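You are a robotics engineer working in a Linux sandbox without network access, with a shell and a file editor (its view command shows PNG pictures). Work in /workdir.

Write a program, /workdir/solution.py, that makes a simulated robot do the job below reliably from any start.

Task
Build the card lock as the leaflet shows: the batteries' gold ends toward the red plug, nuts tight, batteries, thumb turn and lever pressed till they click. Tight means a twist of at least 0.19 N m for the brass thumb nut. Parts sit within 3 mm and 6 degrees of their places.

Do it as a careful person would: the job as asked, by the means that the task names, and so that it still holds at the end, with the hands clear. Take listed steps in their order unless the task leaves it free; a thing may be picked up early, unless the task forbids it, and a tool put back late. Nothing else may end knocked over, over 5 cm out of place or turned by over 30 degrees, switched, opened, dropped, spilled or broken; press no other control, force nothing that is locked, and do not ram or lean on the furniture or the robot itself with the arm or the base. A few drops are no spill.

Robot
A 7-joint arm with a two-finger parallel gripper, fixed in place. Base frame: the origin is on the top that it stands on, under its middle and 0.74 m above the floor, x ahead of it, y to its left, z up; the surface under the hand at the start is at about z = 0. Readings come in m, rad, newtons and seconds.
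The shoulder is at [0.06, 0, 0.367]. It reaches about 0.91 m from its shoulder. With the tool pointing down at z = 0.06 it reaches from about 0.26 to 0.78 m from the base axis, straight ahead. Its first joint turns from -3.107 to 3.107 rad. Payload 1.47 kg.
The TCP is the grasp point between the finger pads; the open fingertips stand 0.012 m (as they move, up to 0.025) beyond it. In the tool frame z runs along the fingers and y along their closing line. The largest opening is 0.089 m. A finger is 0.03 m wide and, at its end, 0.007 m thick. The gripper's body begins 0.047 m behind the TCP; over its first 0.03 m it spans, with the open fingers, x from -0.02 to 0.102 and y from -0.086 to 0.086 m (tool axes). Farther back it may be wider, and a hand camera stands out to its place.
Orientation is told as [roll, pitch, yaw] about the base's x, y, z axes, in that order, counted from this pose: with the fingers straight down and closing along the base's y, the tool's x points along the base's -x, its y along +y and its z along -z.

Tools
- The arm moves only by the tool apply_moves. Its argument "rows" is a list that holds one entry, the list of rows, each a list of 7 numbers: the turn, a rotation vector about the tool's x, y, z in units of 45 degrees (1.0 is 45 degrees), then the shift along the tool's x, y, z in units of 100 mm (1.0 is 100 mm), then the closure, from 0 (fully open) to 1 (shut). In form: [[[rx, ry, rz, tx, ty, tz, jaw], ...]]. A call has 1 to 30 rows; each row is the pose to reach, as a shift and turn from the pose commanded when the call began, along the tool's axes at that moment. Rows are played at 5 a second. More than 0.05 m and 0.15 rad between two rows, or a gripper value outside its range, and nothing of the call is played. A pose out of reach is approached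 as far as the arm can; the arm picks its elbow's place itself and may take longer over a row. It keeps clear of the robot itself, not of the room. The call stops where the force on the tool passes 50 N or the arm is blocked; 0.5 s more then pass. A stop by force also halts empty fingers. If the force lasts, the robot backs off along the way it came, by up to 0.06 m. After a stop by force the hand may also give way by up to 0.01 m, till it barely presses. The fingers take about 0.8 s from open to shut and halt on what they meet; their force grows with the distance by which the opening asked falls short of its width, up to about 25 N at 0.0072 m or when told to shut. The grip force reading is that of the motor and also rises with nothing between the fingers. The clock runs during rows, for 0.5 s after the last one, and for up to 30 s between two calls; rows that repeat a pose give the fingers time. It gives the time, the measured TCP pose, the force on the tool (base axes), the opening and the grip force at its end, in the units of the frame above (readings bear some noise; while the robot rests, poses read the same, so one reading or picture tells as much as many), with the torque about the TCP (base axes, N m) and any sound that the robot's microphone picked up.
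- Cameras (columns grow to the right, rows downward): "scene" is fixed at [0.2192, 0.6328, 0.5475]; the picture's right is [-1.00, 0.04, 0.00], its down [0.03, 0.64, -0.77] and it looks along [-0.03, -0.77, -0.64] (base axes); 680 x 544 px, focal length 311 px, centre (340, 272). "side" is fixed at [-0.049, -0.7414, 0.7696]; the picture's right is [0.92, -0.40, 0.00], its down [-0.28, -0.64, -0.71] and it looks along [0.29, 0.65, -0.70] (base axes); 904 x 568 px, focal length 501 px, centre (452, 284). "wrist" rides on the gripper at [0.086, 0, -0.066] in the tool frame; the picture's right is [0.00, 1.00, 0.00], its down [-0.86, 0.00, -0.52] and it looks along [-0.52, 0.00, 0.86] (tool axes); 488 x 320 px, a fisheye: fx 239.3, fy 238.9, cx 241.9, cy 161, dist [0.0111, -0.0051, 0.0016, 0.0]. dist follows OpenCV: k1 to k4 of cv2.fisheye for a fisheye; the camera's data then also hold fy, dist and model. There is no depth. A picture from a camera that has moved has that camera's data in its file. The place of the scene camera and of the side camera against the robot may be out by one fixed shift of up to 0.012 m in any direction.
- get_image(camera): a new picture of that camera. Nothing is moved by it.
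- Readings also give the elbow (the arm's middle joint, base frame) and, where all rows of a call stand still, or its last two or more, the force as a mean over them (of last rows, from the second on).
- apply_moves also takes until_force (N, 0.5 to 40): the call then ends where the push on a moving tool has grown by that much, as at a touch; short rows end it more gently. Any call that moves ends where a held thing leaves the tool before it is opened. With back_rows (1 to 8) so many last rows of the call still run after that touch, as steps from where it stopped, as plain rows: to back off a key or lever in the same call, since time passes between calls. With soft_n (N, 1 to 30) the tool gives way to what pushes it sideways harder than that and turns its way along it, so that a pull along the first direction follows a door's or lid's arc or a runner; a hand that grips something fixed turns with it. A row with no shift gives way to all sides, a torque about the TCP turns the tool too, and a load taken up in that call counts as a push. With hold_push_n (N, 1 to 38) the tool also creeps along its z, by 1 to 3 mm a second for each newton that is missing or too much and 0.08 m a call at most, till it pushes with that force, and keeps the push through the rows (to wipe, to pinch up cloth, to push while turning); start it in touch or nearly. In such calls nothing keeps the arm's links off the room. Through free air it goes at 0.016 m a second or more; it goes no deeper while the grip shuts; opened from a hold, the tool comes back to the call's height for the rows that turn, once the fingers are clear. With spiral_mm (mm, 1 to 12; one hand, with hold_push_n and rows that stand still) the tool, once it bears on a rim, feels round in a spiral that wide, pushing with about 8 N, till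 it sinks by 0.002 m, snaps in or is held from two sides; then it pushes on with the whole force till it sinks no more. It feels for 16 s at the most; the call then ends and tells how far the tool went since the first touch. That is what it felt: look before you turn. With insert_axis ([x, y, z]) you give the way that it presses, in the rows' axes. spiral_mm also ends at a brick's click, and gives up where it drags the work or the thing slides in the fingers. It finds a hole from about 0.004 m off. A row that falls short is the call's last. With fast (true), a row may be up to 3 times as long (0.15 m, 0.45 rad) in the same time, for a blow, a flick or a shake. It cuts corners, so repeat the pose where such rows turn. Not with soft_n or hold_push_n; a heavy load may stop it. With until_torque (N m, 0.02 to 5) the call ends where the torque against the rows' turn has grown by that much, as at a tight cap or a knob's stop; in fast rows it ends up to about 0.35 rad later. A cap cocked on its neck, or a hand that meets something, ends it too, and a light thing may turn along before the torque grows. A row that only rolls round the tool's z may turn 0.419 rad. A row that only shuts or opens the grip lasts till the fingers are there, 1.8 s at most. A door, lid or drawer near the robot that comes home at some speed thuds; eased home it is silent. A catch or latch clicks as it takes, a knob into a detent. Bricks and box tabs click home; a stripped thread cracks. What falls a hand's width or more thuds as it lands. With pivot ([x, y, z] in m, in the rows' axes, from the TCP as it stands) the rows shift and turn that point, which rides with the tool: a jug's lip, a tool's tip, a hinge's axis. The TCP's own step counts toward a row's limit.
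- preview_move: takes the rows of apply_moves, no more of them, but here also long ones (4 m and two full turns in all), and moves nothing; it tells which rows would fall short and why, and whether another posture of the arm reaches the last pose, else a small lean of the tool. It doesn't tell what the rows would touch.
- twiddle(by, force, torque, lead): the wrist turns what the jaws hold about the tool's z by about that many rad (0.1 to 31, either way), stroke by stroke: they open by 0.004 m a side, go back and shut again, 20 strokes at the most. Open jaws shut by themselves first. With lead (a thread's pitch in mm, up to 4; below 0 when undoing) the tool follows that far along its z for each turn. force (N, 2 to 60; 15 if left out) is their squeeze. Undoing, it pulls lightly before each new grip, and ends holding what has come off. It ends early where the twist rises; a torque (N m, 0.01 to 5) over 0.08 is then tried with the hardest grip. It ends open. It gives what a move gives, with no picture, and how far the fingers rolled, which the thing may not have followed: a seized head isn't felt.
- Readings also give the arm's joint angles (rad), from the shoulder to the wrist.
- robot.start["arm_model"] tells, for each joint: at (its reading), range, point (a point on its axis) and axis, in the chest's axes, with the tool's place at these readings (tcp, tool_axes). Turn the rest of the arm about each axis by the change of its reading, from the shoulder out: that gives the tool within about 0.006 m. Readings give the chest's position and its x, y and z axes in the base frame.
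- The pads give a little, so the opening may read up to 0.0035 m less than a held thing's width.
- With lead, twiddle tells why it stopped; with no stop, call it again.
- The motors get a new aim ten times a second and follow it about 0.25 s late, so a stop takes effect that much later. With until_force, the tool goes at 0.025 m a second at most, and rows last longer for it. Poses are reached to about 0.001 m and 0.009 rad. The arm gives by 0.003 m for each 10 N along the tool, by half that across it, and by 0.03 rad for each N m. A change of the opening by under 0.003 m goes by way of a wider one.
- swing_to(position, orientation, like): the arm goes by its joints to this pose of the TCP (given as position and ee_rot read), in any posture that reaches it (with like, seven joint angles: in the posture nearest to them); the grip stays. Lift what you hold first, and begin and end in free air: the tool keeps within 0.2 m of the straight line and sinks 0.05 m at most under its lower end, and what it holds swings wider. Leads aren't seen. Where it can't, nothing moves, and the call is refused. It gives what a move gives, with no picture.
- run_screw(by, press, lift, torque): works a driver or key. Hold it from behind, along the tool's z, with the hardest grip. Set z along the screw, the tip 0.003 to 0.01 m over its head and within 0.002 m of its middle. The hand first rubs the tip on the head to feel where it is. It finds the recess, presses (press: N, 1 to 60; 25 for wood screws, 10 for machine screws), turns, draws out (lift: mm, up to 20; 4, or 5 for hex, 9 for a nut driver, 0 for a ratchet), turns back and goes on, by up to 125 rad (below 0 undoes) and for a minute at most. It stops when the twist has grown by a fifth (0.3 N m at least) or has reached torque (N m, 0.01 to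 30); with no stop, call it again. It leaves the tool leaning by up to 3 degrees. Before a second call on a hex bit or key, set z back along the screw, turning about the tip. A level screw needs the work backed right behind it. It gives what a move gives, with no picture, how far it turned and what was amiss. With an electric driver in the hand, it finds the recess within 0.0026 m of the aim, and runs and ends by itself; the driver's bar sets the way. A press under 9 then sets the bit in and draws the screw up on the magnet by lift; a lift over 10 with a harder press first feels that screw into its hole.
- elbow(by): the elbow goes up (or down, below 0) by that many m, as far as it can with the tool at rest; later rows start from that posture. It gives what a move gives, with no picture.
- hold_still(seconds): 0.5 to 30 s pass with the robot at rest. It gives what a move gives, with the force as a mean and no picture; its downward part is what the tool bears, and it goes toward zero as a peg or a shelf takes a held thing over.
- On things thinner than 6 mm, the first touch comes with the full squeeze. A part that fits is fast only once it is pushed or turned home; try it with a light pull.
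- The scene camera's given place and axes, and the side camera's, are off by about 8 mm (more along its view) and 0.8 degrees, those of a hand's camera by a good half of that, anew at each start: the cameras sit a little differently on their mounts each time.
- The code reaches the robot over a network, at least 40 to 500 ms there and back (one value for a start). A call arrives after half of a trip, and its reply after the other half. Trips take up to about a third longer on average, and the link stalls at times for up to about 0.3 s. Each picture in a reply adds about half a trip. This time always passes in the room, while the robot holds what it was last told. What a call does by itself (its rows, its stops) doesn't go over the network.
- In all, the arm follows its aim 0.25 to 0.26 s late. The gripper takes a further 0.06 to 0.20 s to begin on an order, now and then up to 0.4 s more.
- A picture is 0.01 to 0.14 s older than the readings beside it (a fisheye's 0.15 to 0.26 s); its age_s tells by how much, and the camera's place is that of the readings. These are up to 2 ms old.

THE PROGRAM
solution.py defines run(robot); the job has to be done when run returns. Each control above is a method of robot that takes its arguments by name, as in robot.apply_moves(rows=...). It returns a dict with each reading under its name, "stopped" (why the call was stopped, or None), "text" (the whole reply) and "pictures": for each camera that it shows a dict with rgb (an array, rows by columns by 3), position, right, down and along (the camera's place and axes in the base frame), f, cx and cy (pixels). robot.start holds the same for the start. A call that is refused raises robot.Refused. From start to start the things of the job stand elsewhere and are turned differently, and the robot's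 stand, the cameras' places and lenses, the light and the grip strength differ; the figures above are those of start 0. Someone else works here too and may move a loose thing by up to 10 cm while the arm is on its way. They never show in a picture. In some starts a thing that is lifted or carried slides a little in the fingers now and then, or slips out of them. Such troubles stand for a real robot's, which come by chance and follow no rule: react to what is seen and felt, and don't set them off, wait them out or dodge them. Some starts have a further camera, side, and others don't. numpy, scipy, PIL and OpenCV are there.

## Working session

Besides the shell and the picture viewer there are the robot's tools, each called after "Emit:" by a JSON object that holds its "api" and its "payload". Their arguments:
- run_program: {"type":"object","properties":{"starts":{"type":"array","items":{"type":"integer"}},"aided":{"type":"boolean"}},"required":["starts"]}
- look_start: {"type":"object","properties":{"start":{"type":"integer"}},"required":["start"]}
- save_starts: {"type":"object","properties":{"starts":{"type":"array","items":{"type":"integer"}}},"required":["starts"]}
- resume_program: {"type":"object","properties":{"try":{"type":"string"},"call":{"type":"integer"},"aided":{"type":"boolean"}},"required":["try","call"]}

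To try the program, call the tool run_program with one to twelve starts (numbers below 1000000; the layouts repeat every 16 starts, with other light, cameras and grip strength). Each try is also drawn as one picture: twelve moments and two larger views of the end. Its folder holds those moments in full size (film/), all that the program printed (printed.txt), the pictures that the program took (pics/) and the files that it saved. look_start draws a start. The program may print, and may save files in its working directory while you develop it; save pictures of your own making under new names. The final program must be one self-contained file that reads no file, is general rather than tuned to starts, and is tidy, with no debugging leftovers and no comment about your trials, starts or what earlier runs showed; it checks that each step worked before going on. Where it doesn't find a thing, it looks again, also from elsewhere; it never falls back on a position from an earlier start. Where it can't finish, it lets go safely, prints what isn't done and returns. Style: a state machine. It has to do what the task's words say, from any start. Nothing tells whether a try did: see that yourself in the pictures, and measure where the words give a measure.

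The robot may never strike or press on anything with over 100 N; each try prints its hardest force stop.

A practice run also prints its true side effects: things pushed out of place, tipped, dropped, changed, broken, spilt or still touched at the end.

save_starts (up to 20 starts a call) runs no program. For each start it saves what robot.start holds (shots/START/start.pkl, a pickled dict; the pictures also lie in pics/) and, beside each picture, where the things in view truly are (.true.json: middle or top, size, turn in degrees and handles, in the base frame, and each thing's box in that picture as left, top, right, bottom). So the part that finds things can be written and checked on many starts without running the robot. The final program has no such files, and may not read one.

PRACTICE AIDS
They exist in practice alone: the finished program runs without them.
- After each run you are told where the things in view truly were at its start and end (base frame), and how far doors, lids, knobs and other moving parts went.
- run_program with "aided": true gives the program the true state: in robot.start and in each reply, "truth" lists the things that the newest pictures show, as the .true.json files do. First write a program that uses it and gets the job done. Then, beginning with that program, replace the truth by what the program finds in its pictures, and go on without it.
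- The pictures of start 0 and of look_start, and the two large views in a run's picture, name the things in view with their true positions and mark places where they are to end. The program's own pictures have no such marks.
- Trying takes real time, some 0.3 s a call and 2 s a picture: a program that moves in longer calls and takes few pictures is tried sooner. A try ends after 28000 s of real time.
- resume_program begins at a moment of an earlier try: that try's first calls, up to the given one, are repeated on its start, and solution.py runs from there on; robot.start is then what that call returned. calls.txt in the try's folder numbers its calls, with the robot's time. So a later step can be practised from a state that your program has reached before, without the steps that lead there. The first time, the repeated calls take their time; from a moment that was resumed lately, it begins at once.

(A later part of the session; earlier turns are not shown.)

View /workdir/v/a.png

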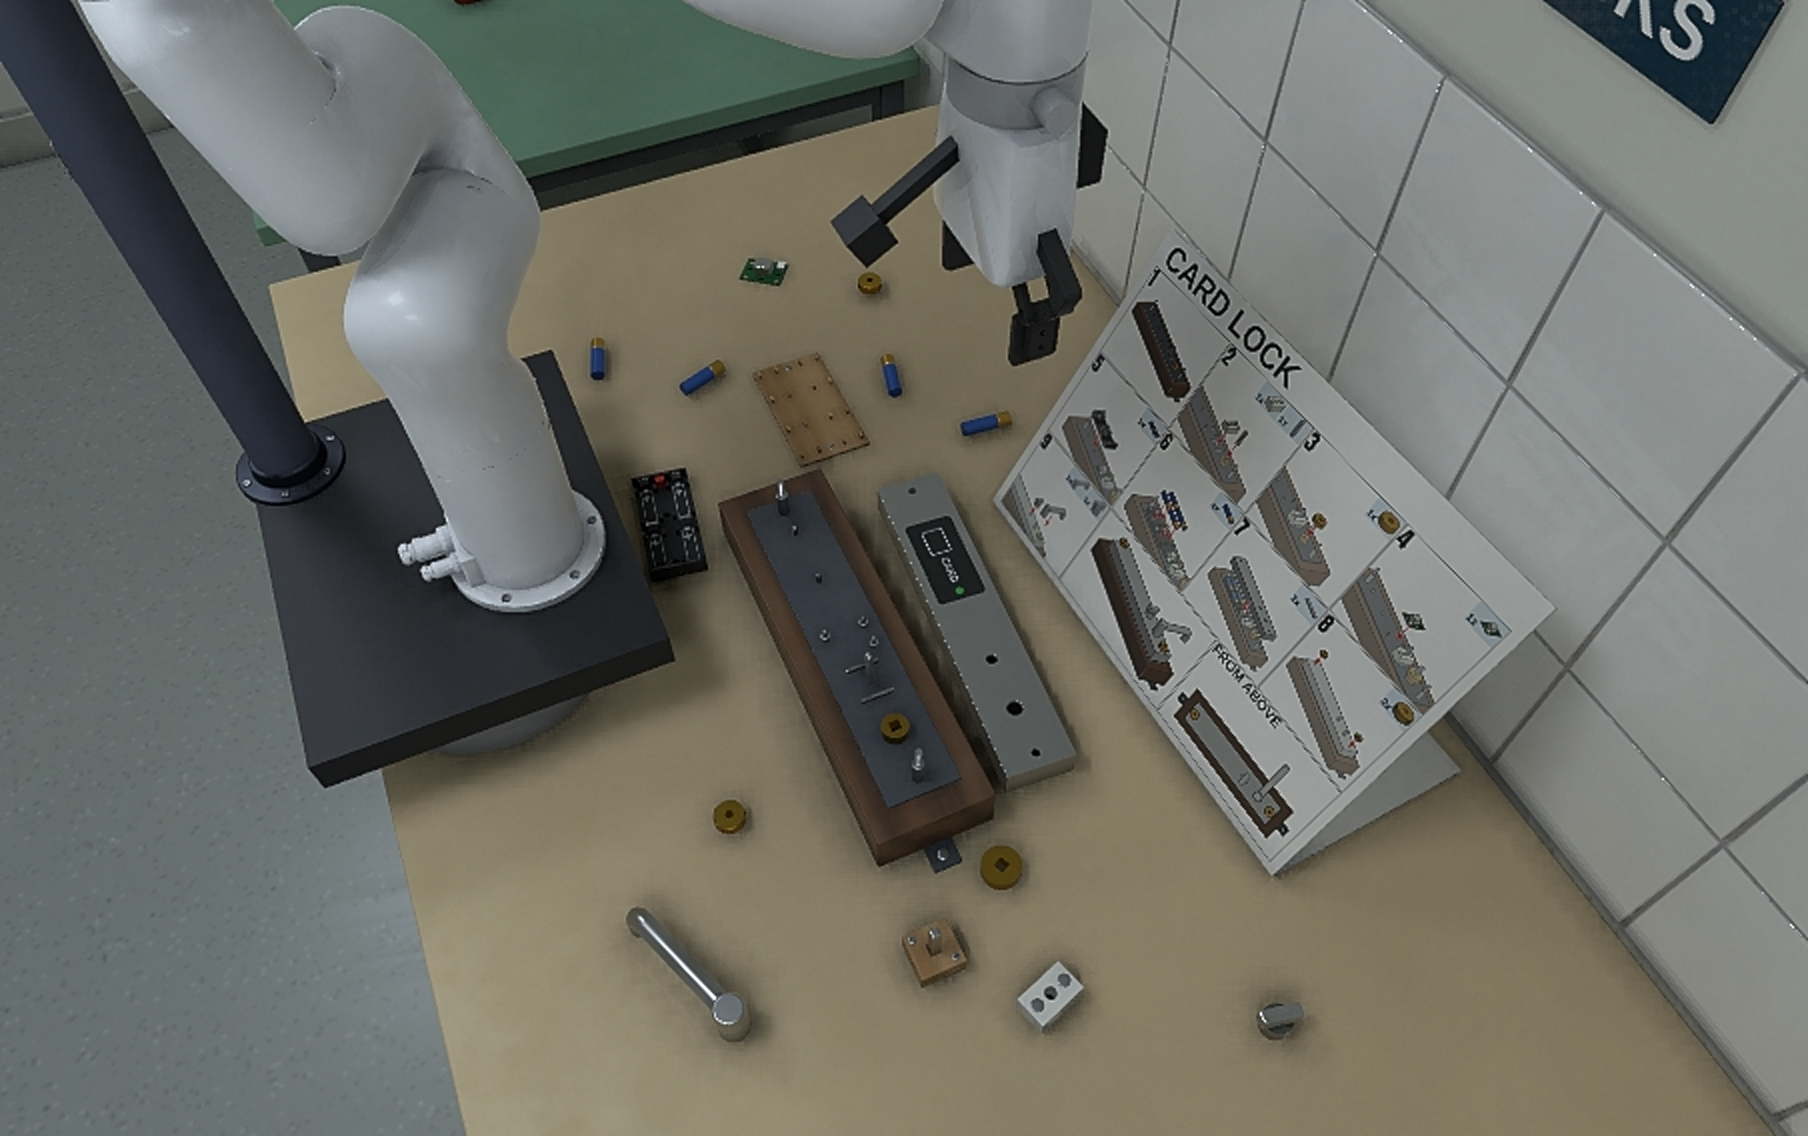

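```bash
mkdir -p /workdir/dev; cd /workdir; cat > dev/lib0.py <<'EOF'
import pickle, time, os, sys
import numpy as np, cv2
from scipy.spatial.transform import Rotation as Rot
R0=np.diag([-1.,1.,-1.])
def rpy2R(r): return Rot.from_euler('xyz',r).as_matrix()@R0
def R2rpy(R): return Rot.from_matrix(R@R0.T).as_euler('xyz')
def down(yaw,pitch=0.): return Rot.from_euler('z',yaw).as_matrix()@Rot.from_euler('y',pitch).as_matrix()@R0
CAM=np.array([0.086,0,-0.066])
class Arm:
    def __init__(s,robot):
        s.r=robot; s.last=robot.start; s.p=np.array(s.last['position']); s.R=rpy2R(s.last['ee_rot']); s.jaw=0.; s.log=[]
    def rows(s,p,R,jaw,step=0.04,ast=0.13):
        d=s.R.T@(np.array(p)-s.p); w=Rot.from_matrix(s.R.T@R).as_rotvec()
        n=max(1,int(np.ceil(max(np.linalg.norm(d)/step,np.linalg.norm(w)/ast))))
        return [list(w*k/n/(np.pi/4))+list(d*k/n/0.1)+[jaw] for k in range(1,n+1)]
    def go(s,p=None,R=None,jaw=None,hold=1,step=0.04,ast=0.13,**kw):
        p=s.p if p is None else np.array(p,float); R=s.R if R is None else R; jaw=s.jaw if jaw is None else jaw
        rows=s.rows(p,R,jaw,step,ast); rows+= [rows[-1]]*hold
        rows=[[float(x) for x in r] for r in rows]
        r=s.r.apply_moves(rows=[rows],**kw)
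        s.last=r; s.jaw=jaw
        if r['stopped']: s.p=np.array(r['position']); s.R=rpy2R(r['ee_rot'])
        else: s.p=p; s.R=R
        return r
    def pic(s,tag,cam='wrist'):
        r=s.r.get_image(camera=cam)
        P=dict(r['pictures'][cam]); P['tcp']=s.last['position']; P['ee_rot']=s.last['ee_rot']; P['tag']=tag; P['truth']=r.get('truth'); P['joints']=s.last['joint angles']
        s.log.append(P); return P
    def save(s):
        pickle.dump(s.log,open('log.pkl','wb'))
EOF
cat > dev/e1.py <<'EOF'
def run(robot):
    print(os.getcwd(), os.listdir('.'), os.path.exists('/workdir/dev'))
    print(robot.start.get('truth'))
    print([a for a in dir(robot) if not a.startswith('_')])
    a=Arm(robot)
    n=np.array([-0.81,0,0.59]); up=np.array([0.59,0,0.81]); c=np.array([0.598,-0.005,0.133])
    R=down(0,-0.40)
    t=time.time()
    r=a.go(c+n*0.28+R@(-CAM),R)
    print(r['text'], r.keys(), time.time()-t)
    a.pic('all')
    for iv,v in enumerate([0.075,-0.015,-0.105]):
        for y in ([0.15,0.05,-0.05,-0.15] if iv%2==0 else [-0.15,-0.05,0.05,0.15]):
            cam=c+up*(v+0.01)+np.array([0,y,0])+n*0.15
            r=a.go(cam-R@CAM,R)
            print(r['position'],r['ee_rot'],r['stopped'],np.round(a.p,4),r['time'])
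            t=time.time()
            a.pic(f'l{iv}_{y}')
            print(time.time()-t)
    a.go([0.36,-0.15,0.25],down(0))
    for y in [-0.16,-0.10,-0.04,0.02,0.08]:
        r=a.go([0.31,y,0.11],down(0))
        print(r['position'],r['ee_rot'],r['stopped'],np.round(a.p,4),r['time'],r['joint angles'])
        a.pic(f'b{y}')
    a.save()
EOF
cat dev/lib0.py dev/e1.py > solution.py
```

```text
(no output)
```

Emit:
{"api": "run_program", "payload": {"starts": [0], "aided": true}}

```text
start 0: the program ran to its end; ended at 39 s after 37 calls; force stops 0; side effects: none; picture: runs/003_start0/film.png
truly, at the start (base frame, m): square spindle middle [0.236, -0.31, 0.027], turned -90.0 degrees; brass cam middle [0.211, -0.373, 0.006], turned 2.0 degrees; motor unit middle [0.146, -0.501, 0.009], turned -99.0 degrees; reader board middle [0.28, 0.424, 0.007], turned 78.0 degrees; battery holder middle [0.198, 0.288, 0.009], turned 173.0 degrees; lock cover middle [0.419, -0.046, 0.014], turned -93.0 degrees; blue battery middle [0.479, 0.322, 0.007], turned 132.0 degrees; blue battery middle [0.44, 0.17, 0.007], turned -67.0 degrees; blue battery middle [0.084, 0.323, 0.007], turned -54.0 degrees; blue battery middle [0.187, 0.188, 0.007], turned 134.0 degrees; brass thumb nut middle [0.328, 0.155, 0.007], turned 45.0 degrees; brass thumb nut middle [0.152, -0.114, 0.007], turned -12.0 degrees; thumb turn middle [0.224, -0.471, 0.014], turned -150.0 degrees; lever handle middle [0.4, -0.387, 0.02], turned -128.0 degrees; leaflet middle [0.598, -0.005, 0.133], turned -90.0 degrees
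truly, at the end (base frame, m): square spindle middle [0.236, -0.31, 0.027], turned -90.0 degrees; brass cam middle [0.211, -0.373, 0.006], turned 2.0 degrees; motor unit middle [0.146, -0.501, 0.009], turned -99.0 degrees; reader board middle [0.28, 0.424, 0.007], turned 78.0 degrees; battery holder middle [0.198, 0.288, 0.009], turned 173.0 degrees; lock cover middle [0.419, -0.046, 0.014], turned -93.0 degrees; blue battery middle [0.479, 0.322, 0.007], turned 132.0 degrees; blue battery middle [0.44, 0.17, 0.007], turned -67.0 degrees; blue battery middle [0.084, 0.323, 0.007], turned -54.0 degrees; blue battery middle [0.187, 0.188, 0.007], turned 134.0 degrees; brass thumb nut middle [0.328, 0.155, 0.007], turned 45.0 degrees; brass thumb nut middle [0.152, -0.114, 0.007], turned -12.0 degrees; thumb turn middle [0.224, -0.471, 0.014], turned -150.0 degrees; lever handle middle [0.4, -0.387, 0.02], turned -128.0 degrees; leaflet middle [0.601, -0.006, 0.133], turned -90.0 degrees

time: 2.6
position: [0.4733, -0.0052, 0.2698]
ee_rot: [-0.003, -0.4, 0.004]
ft_force: [-0.7, 0.4, -0.6]
wrist_torque: [0.01, -0.01, 0.02]
grip_width: 0.0887
grip_force: 0.1
joint angles: [0.396, -0.36, -0.45, 2.698, -0.358, 0.389, -2.897]
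elbow: [0.0122, -0.0429, 0.658]
joints allow a turn about the tool's z of: [6.283, -0.698]
chest position: [-0.0002, 0.0001, 0.3669]
chest axes: [[1.0, 0.0, 0.0], [0.0, 1.0, 0.0], [0.0, 0.0, 1.0]] dict_keys(['stopped', 'text', 'time', 'position', 'ee_rot', 'ft_force', 'wrist_torque', 'grip_width', 'grip_force', 'joint angles', 'elbow', "joints allow a turn about the tool's z of", 'chest position', 'chest axes', 'truth', 'pictures']) 1.5807411670684814
[0.6303, 0.1471, 0.2624] [-0.005, -0.4, 0.004] None [0.6316 0.145  0.263 ] 5.2
1.581427812576294
[0.6306, 0.0444, 0.2642] [-0.003, -0.4, 0.004] None [0.6316 0.045  0.263 ] 7.2
1.231931209564209
[0.631, -0.0557, 0.2645] [-0.002, -0.4, 0.0] None [ 0.6316 -0.055   0.263 ] 9.2
1.2560465335845947
[0.6316, -0.1562, 0.2643] [-0.002, -0.4, 0.0] None [ 0.6316 -0.155   0.263 ] 11.1
1.4158666133880615
[0.5777, -0.154, 0.1923] [-0.002, -0.4, 0.0] None [ 0.5785 -0.155   0.1901] 13.1
1.1219213008880615
[0.5776, -0.0555, 0.1903] [-0.002, -0.4, 0.0] None [ 0.5785 -0.055   0.1901] 15.1
1.2028918266296387
[0.5799, 0.0467, 0.1914] [-0.002, -0.401, 0.0] None [0.5785 0.045  0.1901] 17.2
1.4762506484985352
[0.5789, 0.1455, 0.1901] [-0.002, -0.4, 0.0] None [0.5785 0.145  0.1901] 19.1
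1.3415424823760986
[0.5245, 0.1447, 0.1183] [-0.002, -0.4, 0.0] None [0.5254 0.145  0.1172] 21.1
1.3476626873016357
[0.5258, 0.0447, 0.1187] [-0.002, -0.4, -0.001] None [0.5254 0.045  0.1172] 23.1
1.5921452045440674
[0.5248, -0.0565, 0.1168] [0.0, -0.4, -0.001] None [ 0.5254 -0.055   0.1172] 25.1
1.29327392578125
[0.5254, -0.1557, 0.1164] [-0.002, -0.4, 0.0] None [ 0.5254 -0.155   0.1172] 27.1
1.295943260192871
[0.3088, -0.1587, 0.1112] [0.002, 0.0, 0.0] None [ 0.31 -0.16  0.11] 31.5 [-2.313, 0.841, 1.504, 2.752, -1.297, 0.881, -2.827]
[0.309, -0.0982, 0.1098] [0.0, 0.0, 0.002] None [ 0.31 -0.1   0.11] 33.3 [-2.236, 0.812, 1.555, 2.845, -1.312, 0.848, -2.637]
[0.3089, -0.0395, 0.1106] [0.0, 0.0, 0.0] None [ 0.31 -0.04  0.11] 35.1 [-2.1, 0.789, 1.604, 2.899, -1.306, 0.826, -2.435]
[0.309, 0.0198, 0.1104] [0.0, 0.0, 0.002] None [0.31 0.02 0.11] 37.0 [-1.88, 0.752, 1.618, 2.909, -1.286, 0.791, -2.21]
[0.3103, 0.0814, 0.1094] [0.0, 0.0, 0.0] None [0.31 0.08 0.11] 38.8 [-1.571, 0.703, 1.578, 2.868, -1.255, 0.747, -1.981]
```

```bash
cd /workdir/runs/003_start0; ls . pics film | head -120; head -c 1500 printed.txt; cat calls.txt | head
```

```text
.:
calls.txt
film
film.png
log.pkl
pics
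printed.txt
solution.py

film:
00_0s.png
01_5s.png
02_5s.png
03_11s.png
04_17s.png
05_17s.png
06_23s.png
07_23s.png
08_30s.png
09_35s.png
10_35s.png
11_39s.png

pics:
000_scene.json
000_scene.png
000_side.json
000_side.png
000_wrist.json
000_wrist.png
002_wrist.json
002_wrist.png
005_wrist.json
005_wrist.png
007_wrist.json
007_wrist.png
009_wrist.json
009_wrist.png
012_wrist.json
012_wrist.png
014_wrist.json
014_wrist.png
016_wrist.json
016_wrist.png
019_wrist.json
019_wrist.png
021_wrist.json
021_wrist.png
023_wrist.json
023_wrist.png
026_wrist.json
026_wrist.png
028_wrist.json
028_wrist.png
030_wrist.json
030_wrist.png
034_wrist.json
034_wrist.png
036_wrist.json
036_wrist.png
039_wrist.json
039_wrist.png
041_wrist.json
041_wrist.png
043_wrist.json
043_wrist.png
/workdir/runs/003_start0 ['.link', 'solution.py', 'printed.txt', 'pics'] True
[{'name': 'square spindle', 'centre': [0.236, -0.31, 0.027], 'size': [0.008, 0.008, 0.046], 'yaw': -90.0, 'tilt': 0, 'foot_top_z': [0.004, 0.05]}, {'name': 'brass cam', 'centre': [0.211, -0.373, 0.006], 'size': [0.032, 0.032, 0.011], 'yaw': 2.0, 'tilt': 0, 'foot_top_z': [0.0, 0.011]}, {'name': 'motor unit', 'centre': [0.146, -0.501, 0.009], 'size': [0.026, 0.042, 0.018], 'yaw': -99.0, 'tilt': 0, 'foot_top_z': [0.0, 0.018]}, {'name': 'reader board', 'centre': [0.28, 0.424, 0.007], 'size': [0.034, 0.046, 0.014], 'yaw': 78.0, 'tilt': 0, 'foot_top_z': [0.0, 0.014]}, {'name': 'battery holder', 'centre': [0.198, 0.288, 0.009], 'size': [0.112, 0.052, 0.017], 'yaw': 173.0, 'tilt': 0, 'foot_top_z': [0.0, 0.017]}, {'name': 'lock cover', 'centre': [0.419, -0.046, 0.014], 'size': [0.312, 0.06, 0.027], 'yaw': -93.0, 'tilt': 0, 'foot_top_z': [0.0, 0.027]}, {'name': 'blue battery', 'centre': [0.479, 0.322, 0.007], 'size': [0.05, 0.014, 0.014], 'yaw':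 132.0, 'tilt': 0, 'foot_top_z': [0.0, 0.014]}, {'name': 'blue battery', 'centre': [0.44, 0.17, 0.007], 'size': [0.05, 0.014, 0.014], 'yaw': -67.0, 'tilt': 0, 'foot_top_z': [0.0, 0.014]}, {'name': 'blue battery', 'centre': [0.084, 0.323, 0.007], 'size': [0.05, 0.014, 0.014], 'yaw': -54.0, 'tilt': 0, 'foot_top_z': [0.0, 0.014]}, {'name': 'blue battery', 'centre': [0.187, 0.188, 0.007], 'size': [0.05, 0.014, 0.014], 'yaw': 134.0, 'tilt': 0, 'foot_top_z': [0.0, 0.014]}, {1 2.6 s apply_moves
2 2.9 s get_image
3 5.2 s apply_moves
4 5.5 s get_image
5 7.2 s apply_moves
6 7.5 s get_image
7 9.2 s apply_moves
8 9.4 s get_image
9 11.1 s apply_moves
10 11.4 s get_image
```

View /workdir/runs/003_start0/film.png

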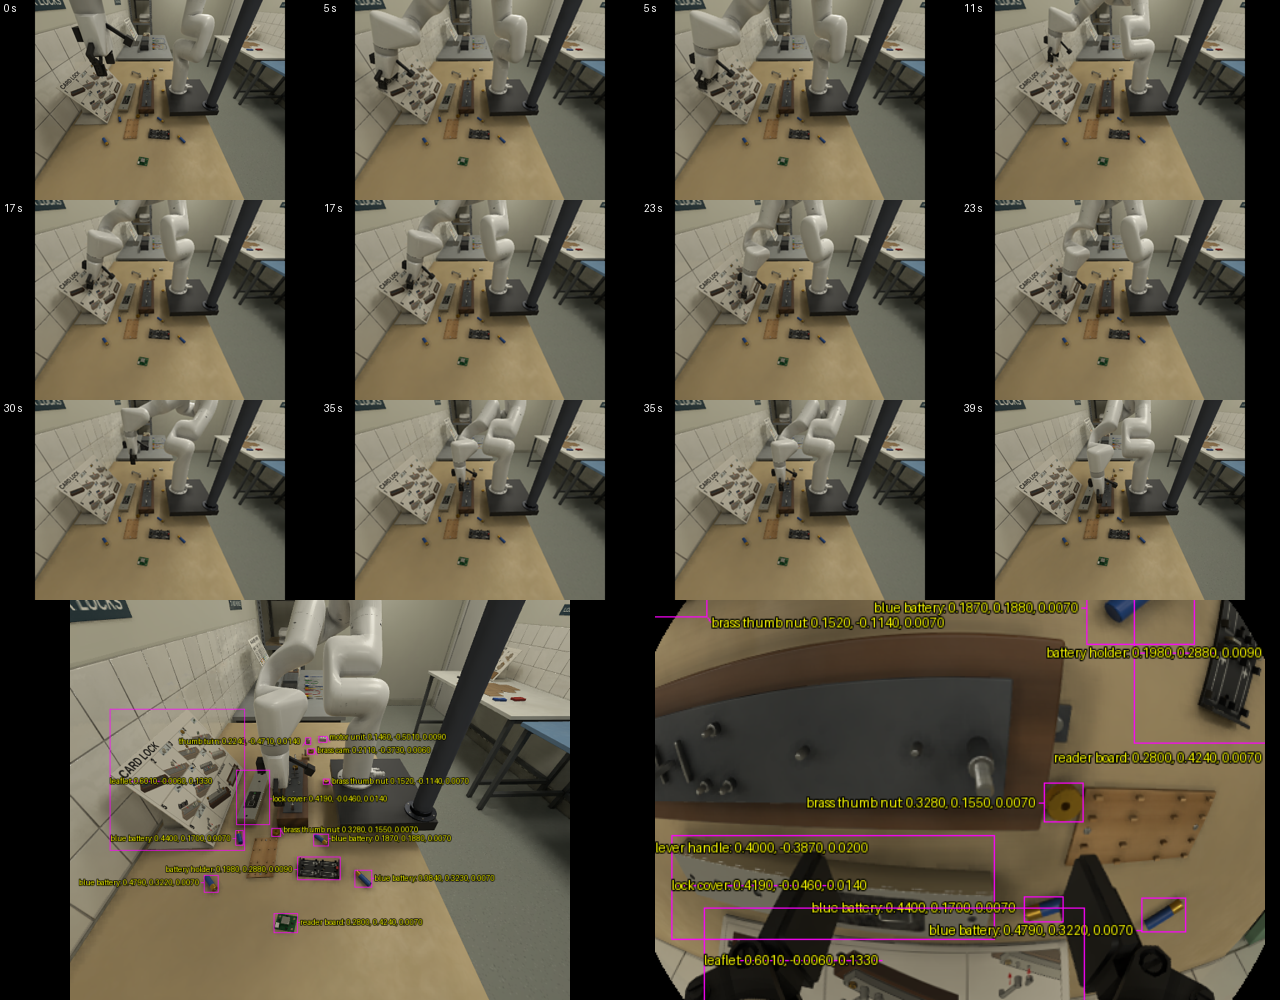

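```bash
cd /workdir; cat > dev/vw.py <<'EOF'
import pickle,cv2,numpy as np
def load(run): return pickle.load(open(f'/workdir/runs/{run}/log.pkl','rb'))
def project(P,X):
    X=np.asarray(X,float)-P['position']
    x=X@P['right']; y=X@P['down']; z=X@P['along']
    if P.get('model')=='fisheye':
        r=np.hypot(x,y)+1e-12; th=np.arctan2(r,z); k=P['dist']; t2=th*th
        td=th*(1+t2*(k[0]+t2*(k[1]+t2*(k[2]+t2*k[3]))))
        return np.stack([P['f']*td*x/r+P['cx'],P['fy']*td*y/r+P['cy']],-1)
    return np.stack([P['f']*x/z+P['cx'],P['f']*y/z+P['cy']],-1)
def rect(P,o,u,v,w,h,res):
    a,b=np.meshgrid((np.arange(int(w/res))+.5)*res-w/2,(np.arange(int(h/res))+.5)*res-h/2)
    X=np.array(o)+a[...,None]*np.array(u)+b[...,None]*np.array(v)
    uv=project(P,X).astype(np.float32)
    return cv2.remap(P['rgb'],uv[...,0],uv[...,1],cv2.INTER_CUBIC)
def grid(ims,n):
    ims=list(ims)
    while len(ims)%n: ims.append(np.zeros_like(ims[0]))
    return np.vstack([np.hstack(ims[i:i+n]) for i in range(0,len(ims),n)])
def save(name,im): cv2.imwrite('/workdir/v/'+name+'.png',np.ascontiguousarray(im[...,::-1]))
def gain(im,t=200):
    return np.clip(im.astype(float)*t/np.percentile(im,98),0,255).astype(np.uint8)
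EOF
cd dev; python3 -c "
from vw import *
L=load('003_start0')
n=np.array([-0.81,0,0.59]); up=np.array([0.59,0,0.81]); c=np.array([0.598,-0.005,0.133])
ims={}
for P in L:
    if P['tag'][0]=='l':
        iv=int(P['tag'][1]); y=float(P['tag'][3:]); v=[0.075,-0.015,-0.105][iv]
        ims[(iv,-y)]=gain(rect(P,c+up*v+[0,y,0],[0,-1,0],-up,0.13,0.12,0.00016),240)
ims=[ims[k] for k in sorted(ims)]
save('l0',grid(ims[:4],2));save('l1',grid(ims[4:8],2));save('l2',grid(ims[8:],2))
"
```

```text
(no output)
```

View /workdir/v/l0.png

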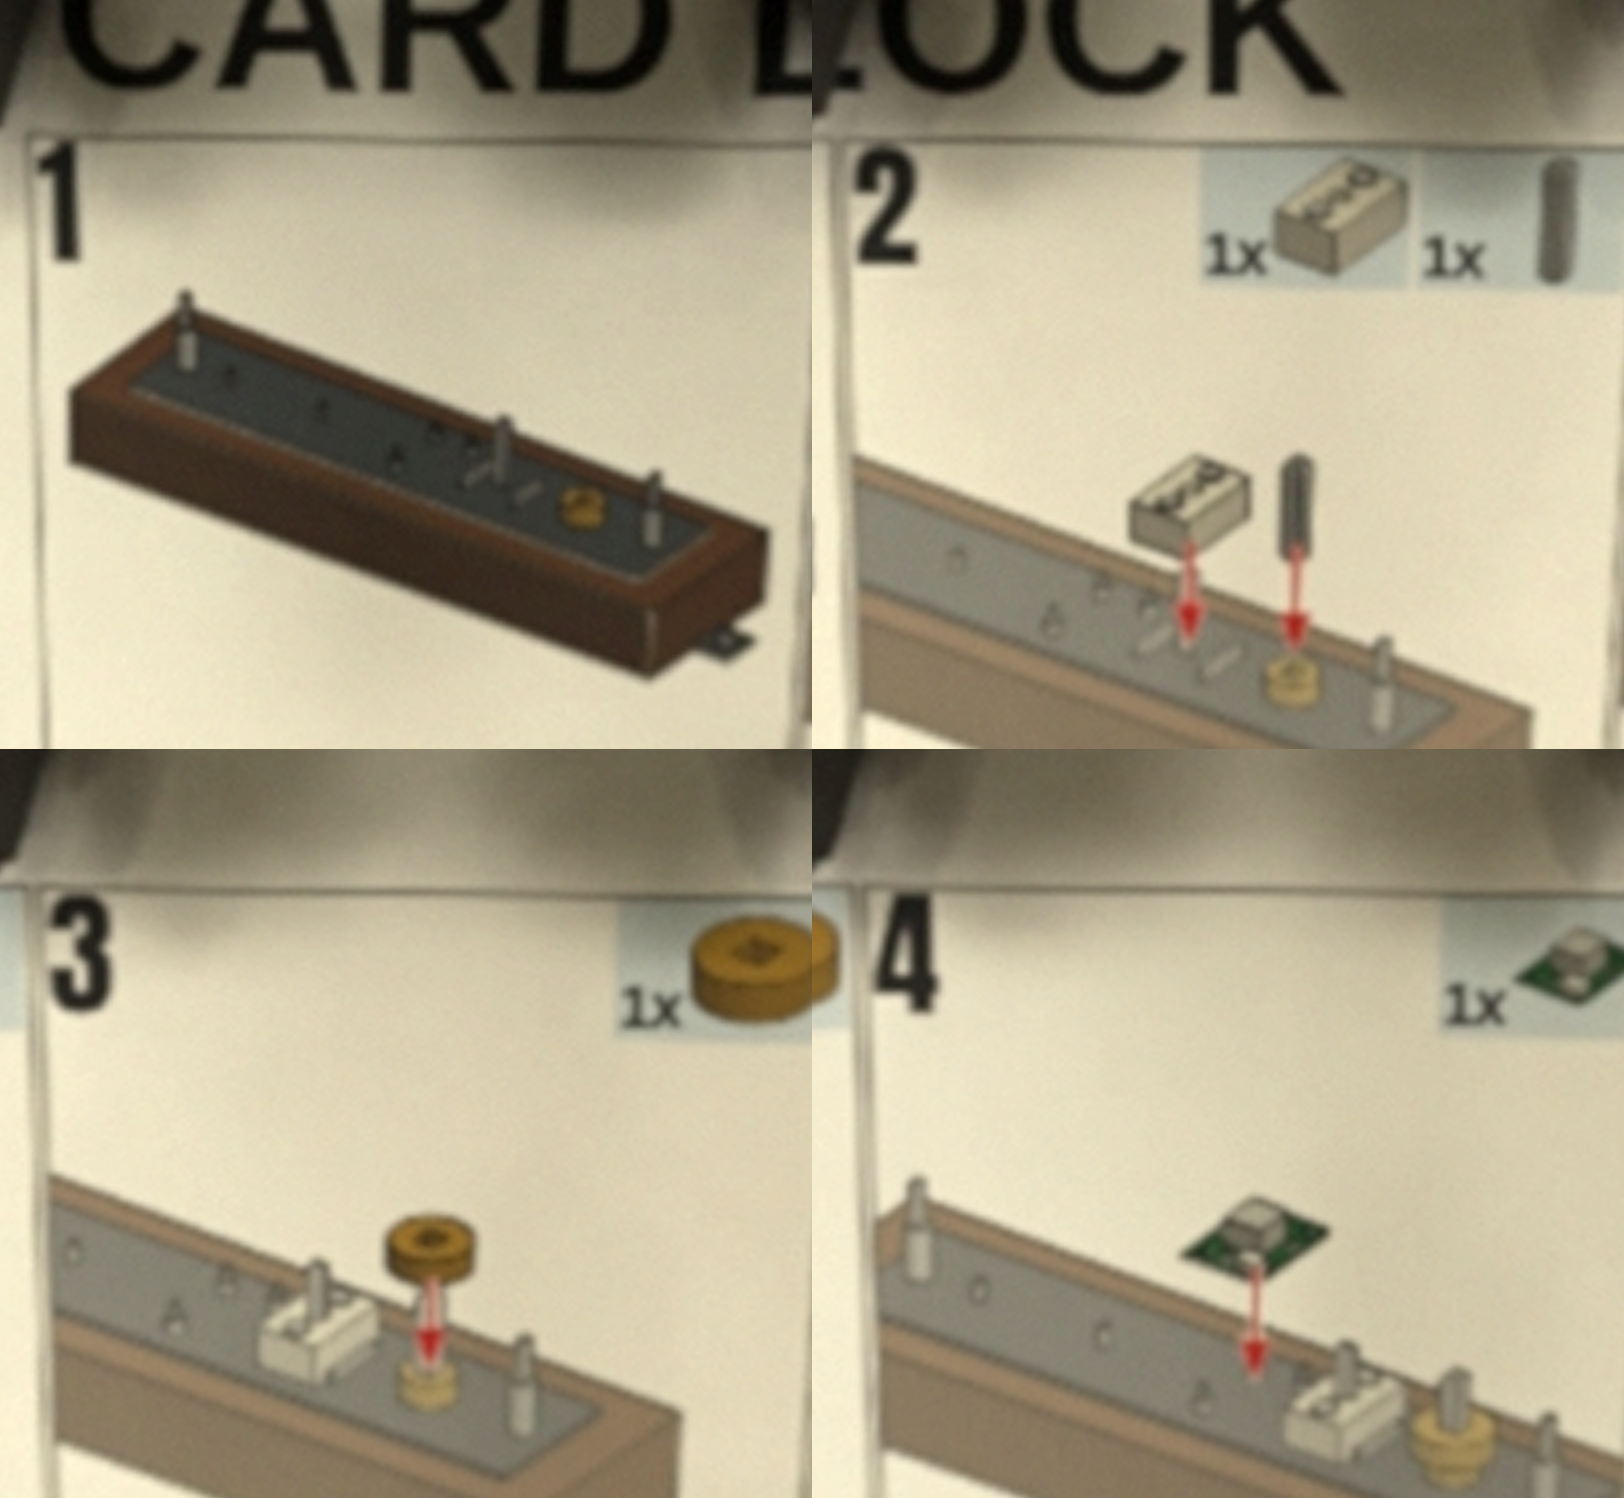

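View /workdir/v/l1.png

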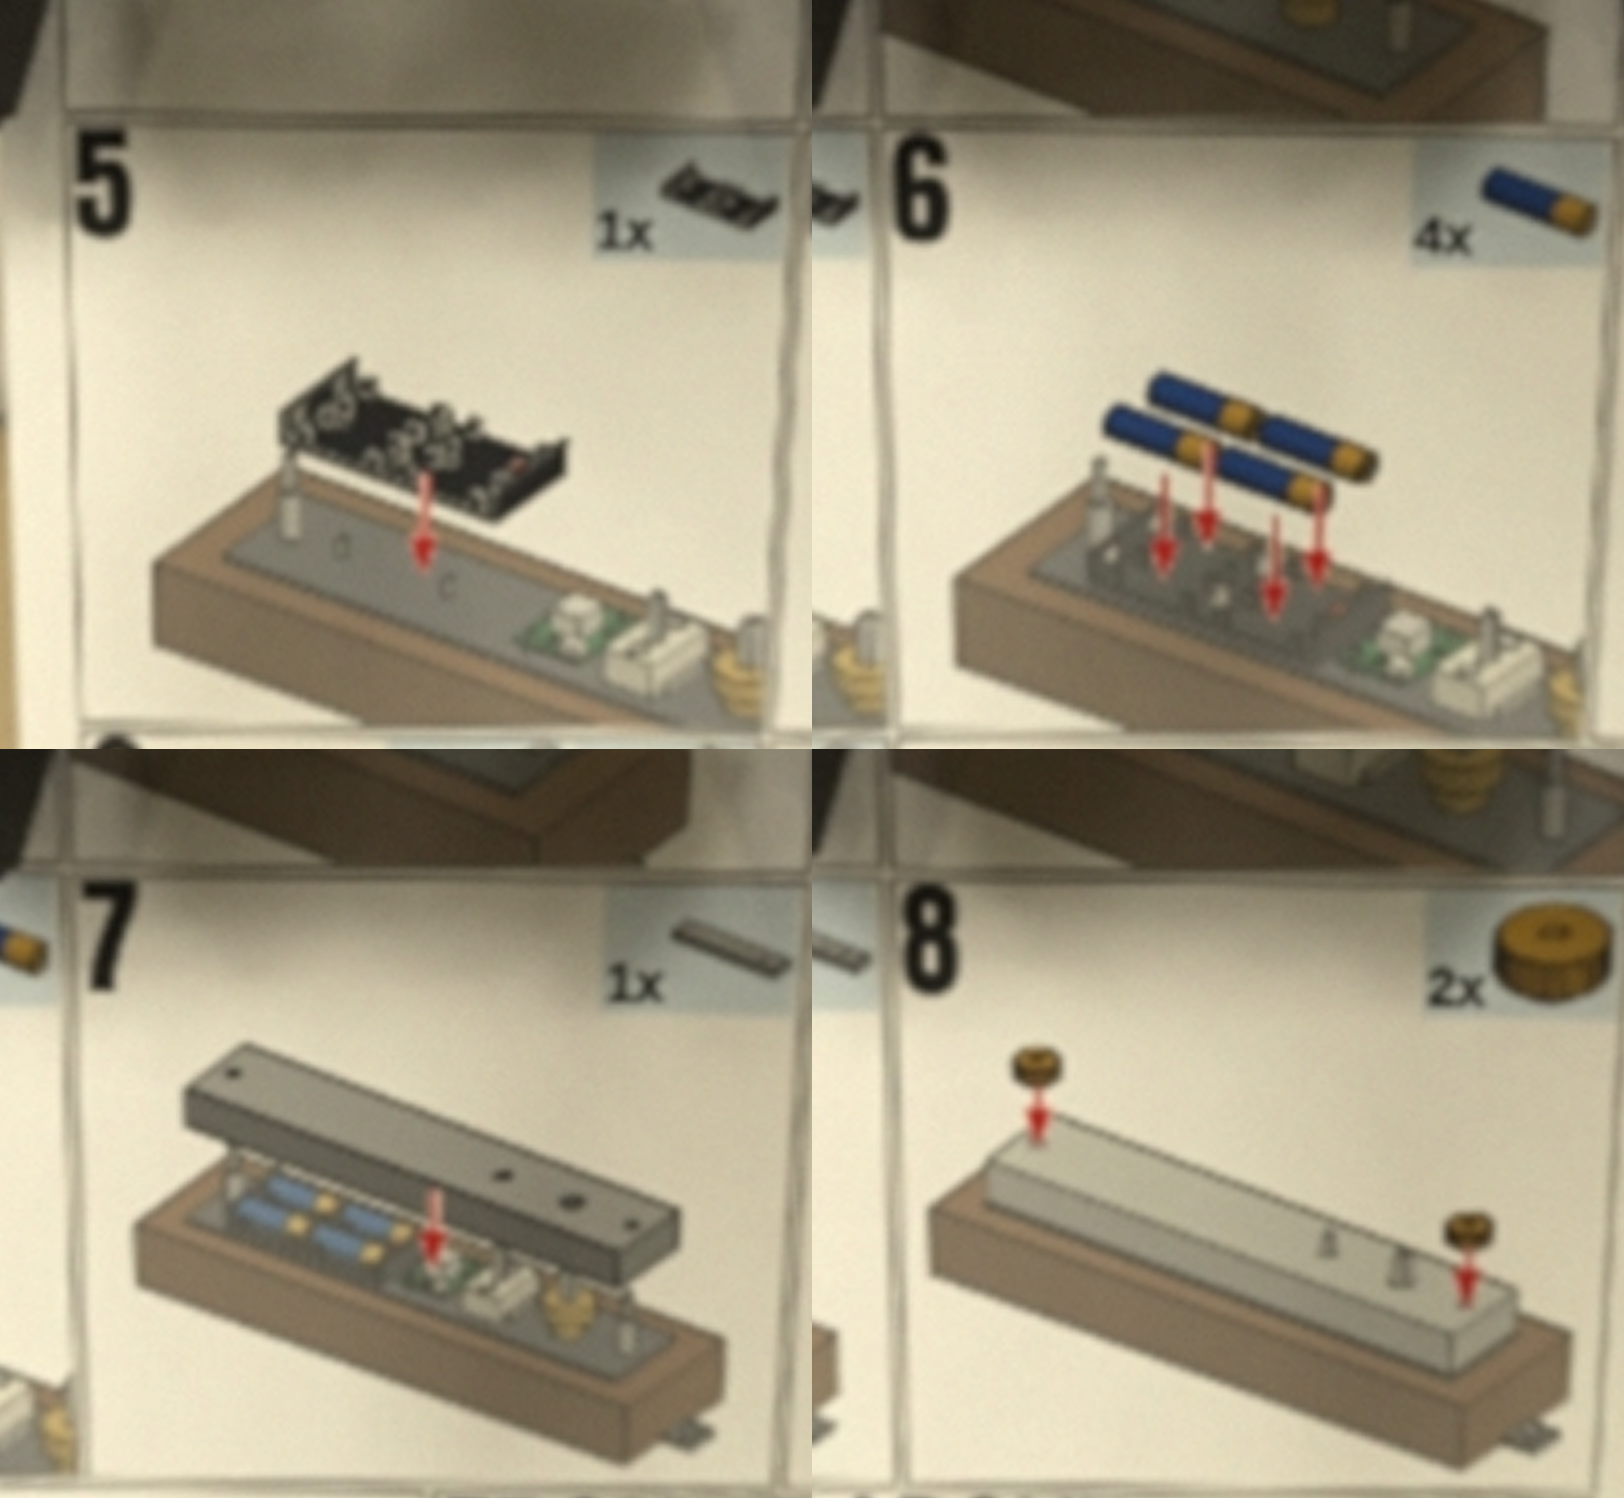

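View /workdir/v/l2.png

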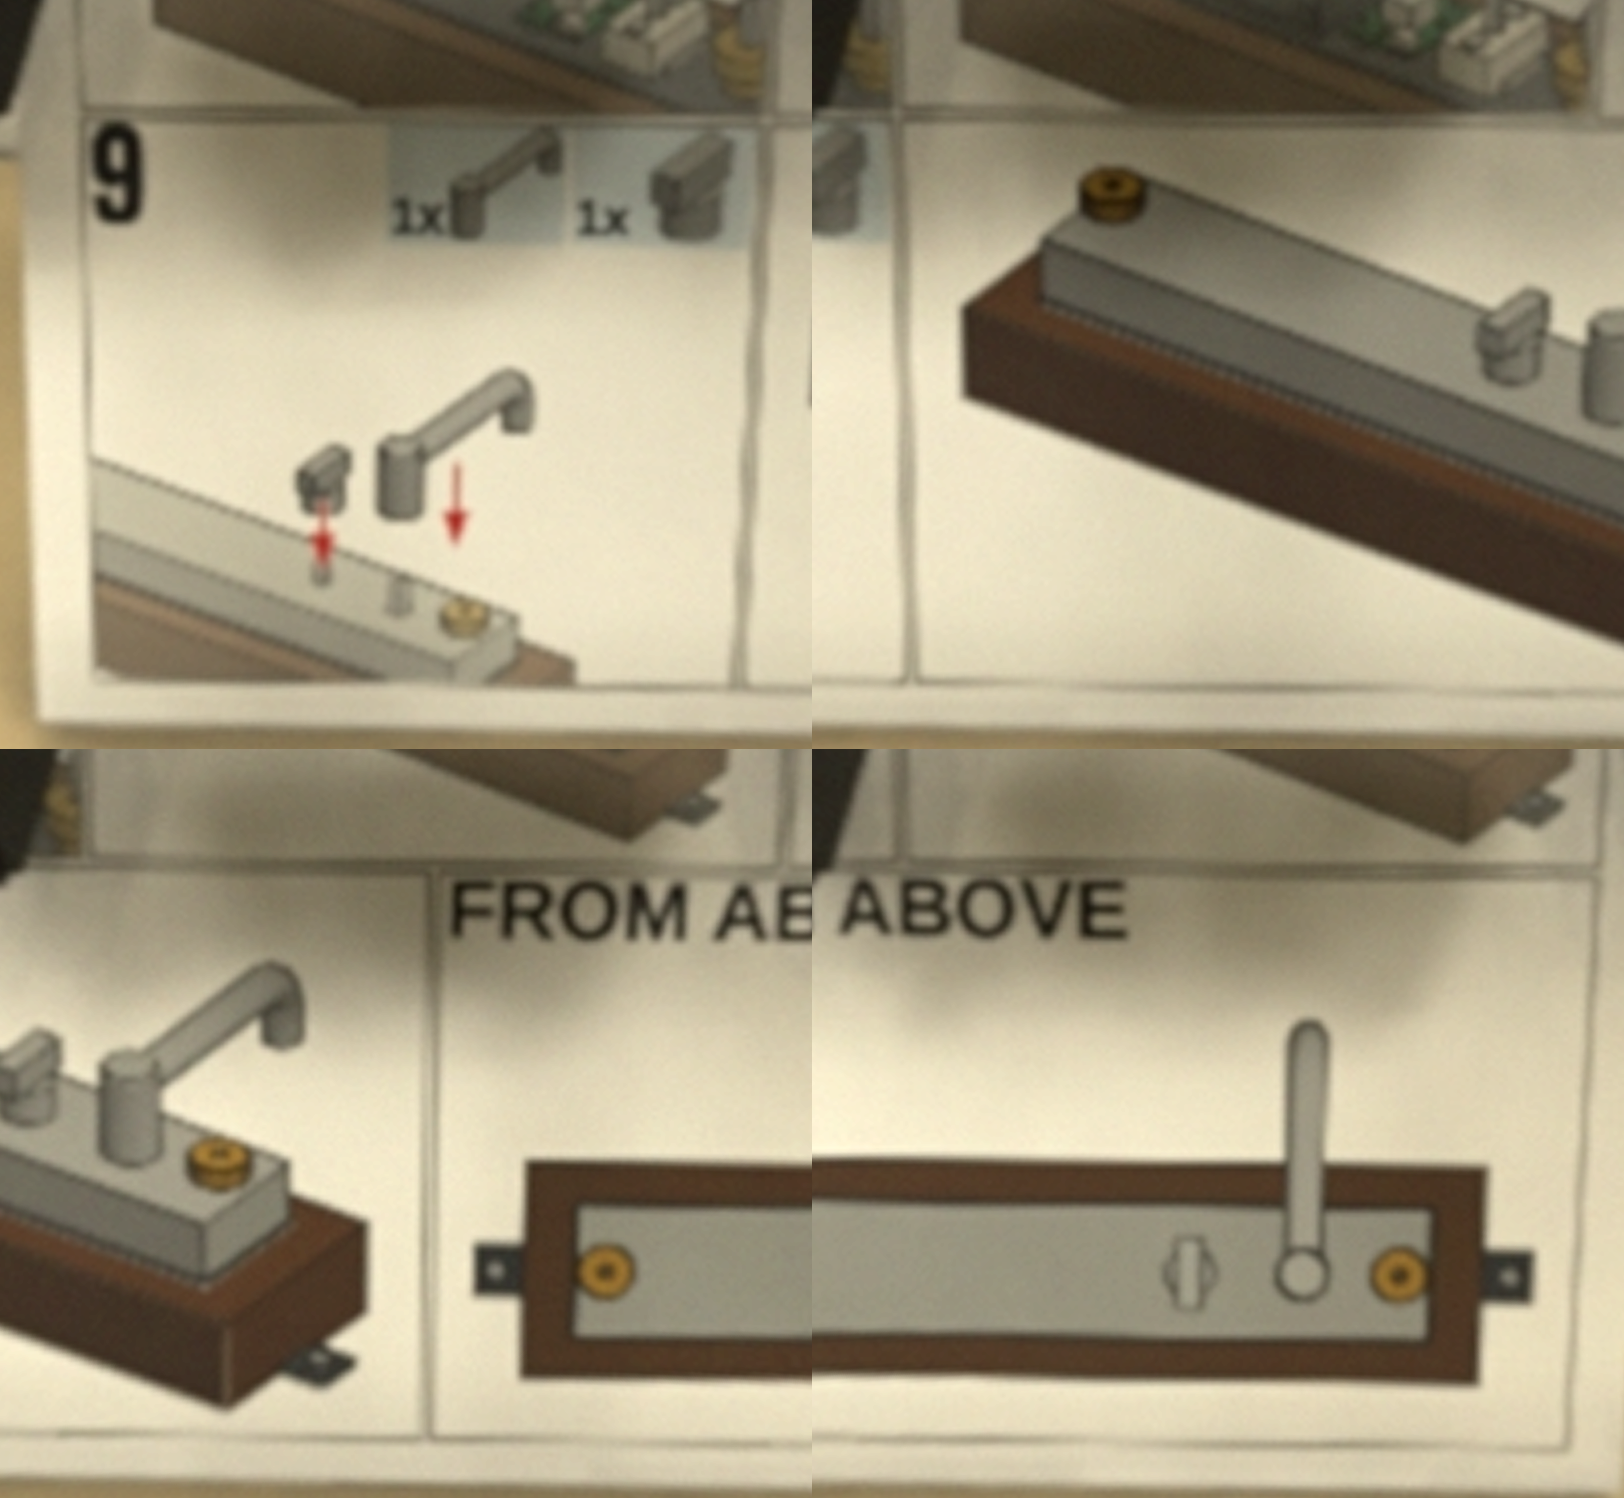

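```bash
cd /workdir; cat > dev/e2.py <<'EOF'
def run(robot):
    a=Arm(robot)
    T={}
    for t in robot.start['truth']: T.setdefault(t['name'],[]).append(t)
    def view(tag,c,yaw,pitch,d,off):
        R=down(yaw,pitch)
        look=R@np.array([-np.sin(off),0,np.cos(off)])
        p=np.array(c)-look*d-R@CAM
        if np.linalg.norm(p[:2]-a.p[:2])>0.15:
            a.go([a.p[0],a.p[1],0.16]); a.go([p[0],p[1],0.16],R)
        r=a.go(p,R,hold=2)
        print(tag,r['position'],r['ee_rot'],r['stopped'],np.round(p,4),r['joint angles'])
        a.pic(tag)
    a.go([0.40,-0.2,0.30])
    for n in ['lever handle','thumb turn','motor unit','brass cam','square spindle']:
        c=T[n][0]['centre']; az=np.arctan2(c[1],c[0]-0.06)
        view(n,c,az,0,0.105 if n not in('lever handle','square spindle') else 0.12,0.1)
        view(n,c,az,0,0.15,0.72)
    for y in [-0.16,-0.11,-0.06,0.0,0.07]:
        view('base',[0.30,y,0.045],0,0.,0.125,0.15)
        view('base',[0.30,y,0.045],0,-0.4,0.17,0.45)
    for n in ['brass thumb nut','reader board','battery holder']:
        c=T[n][0]['centre']; az=np.arctan2(c[1],c[0]-0.06)
        view(n,c,az,0,0.105 if n!='brass thumb nut' else 0.15,0.1)
        view(n,c,az,0,0.15,0.72)
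    a.save()
EOF
cat dev/lib0.py dev/e2.py > solution.py; python3 -c "
import pickle,cv2
for s in range(16):
    d=pickle.load(open(f'shots/{s}/start.pkl','rb'))
    g=cv2.cvtColor(d['pictures']['wrist']['rgb'],cv2.COLOR_RGB2GRAY).astype(float)
    print(s,g.mean().round(), (abs(cv2.Laplacian(cv2.GaussianBlur(g,(0,0),0.7),6))).max().round(1)/g.mean())
"
```

```text
0 88.0 0.5620426999216088
1 108.0 0.6566774744944746
2 99.0 0.9462246037537437
3 98.0 0.9664571278978598
4 128.0 0.819871959823619
5 118.0 0.7043373112143989
6 103.0 0.7226057608917934
7 102.0 1.0662795001814842
8 101.0 1.0316144252429007
9 85.0 1.1099632344875112
10 81.0 0.9382438944324502
11 107.0 0.7693969738737948
12 92.0 1.226122978775904
13 110.0 0.5974662512592661
14 137.0 0.9603798462478654
15 131.0 0.791467189300331
```

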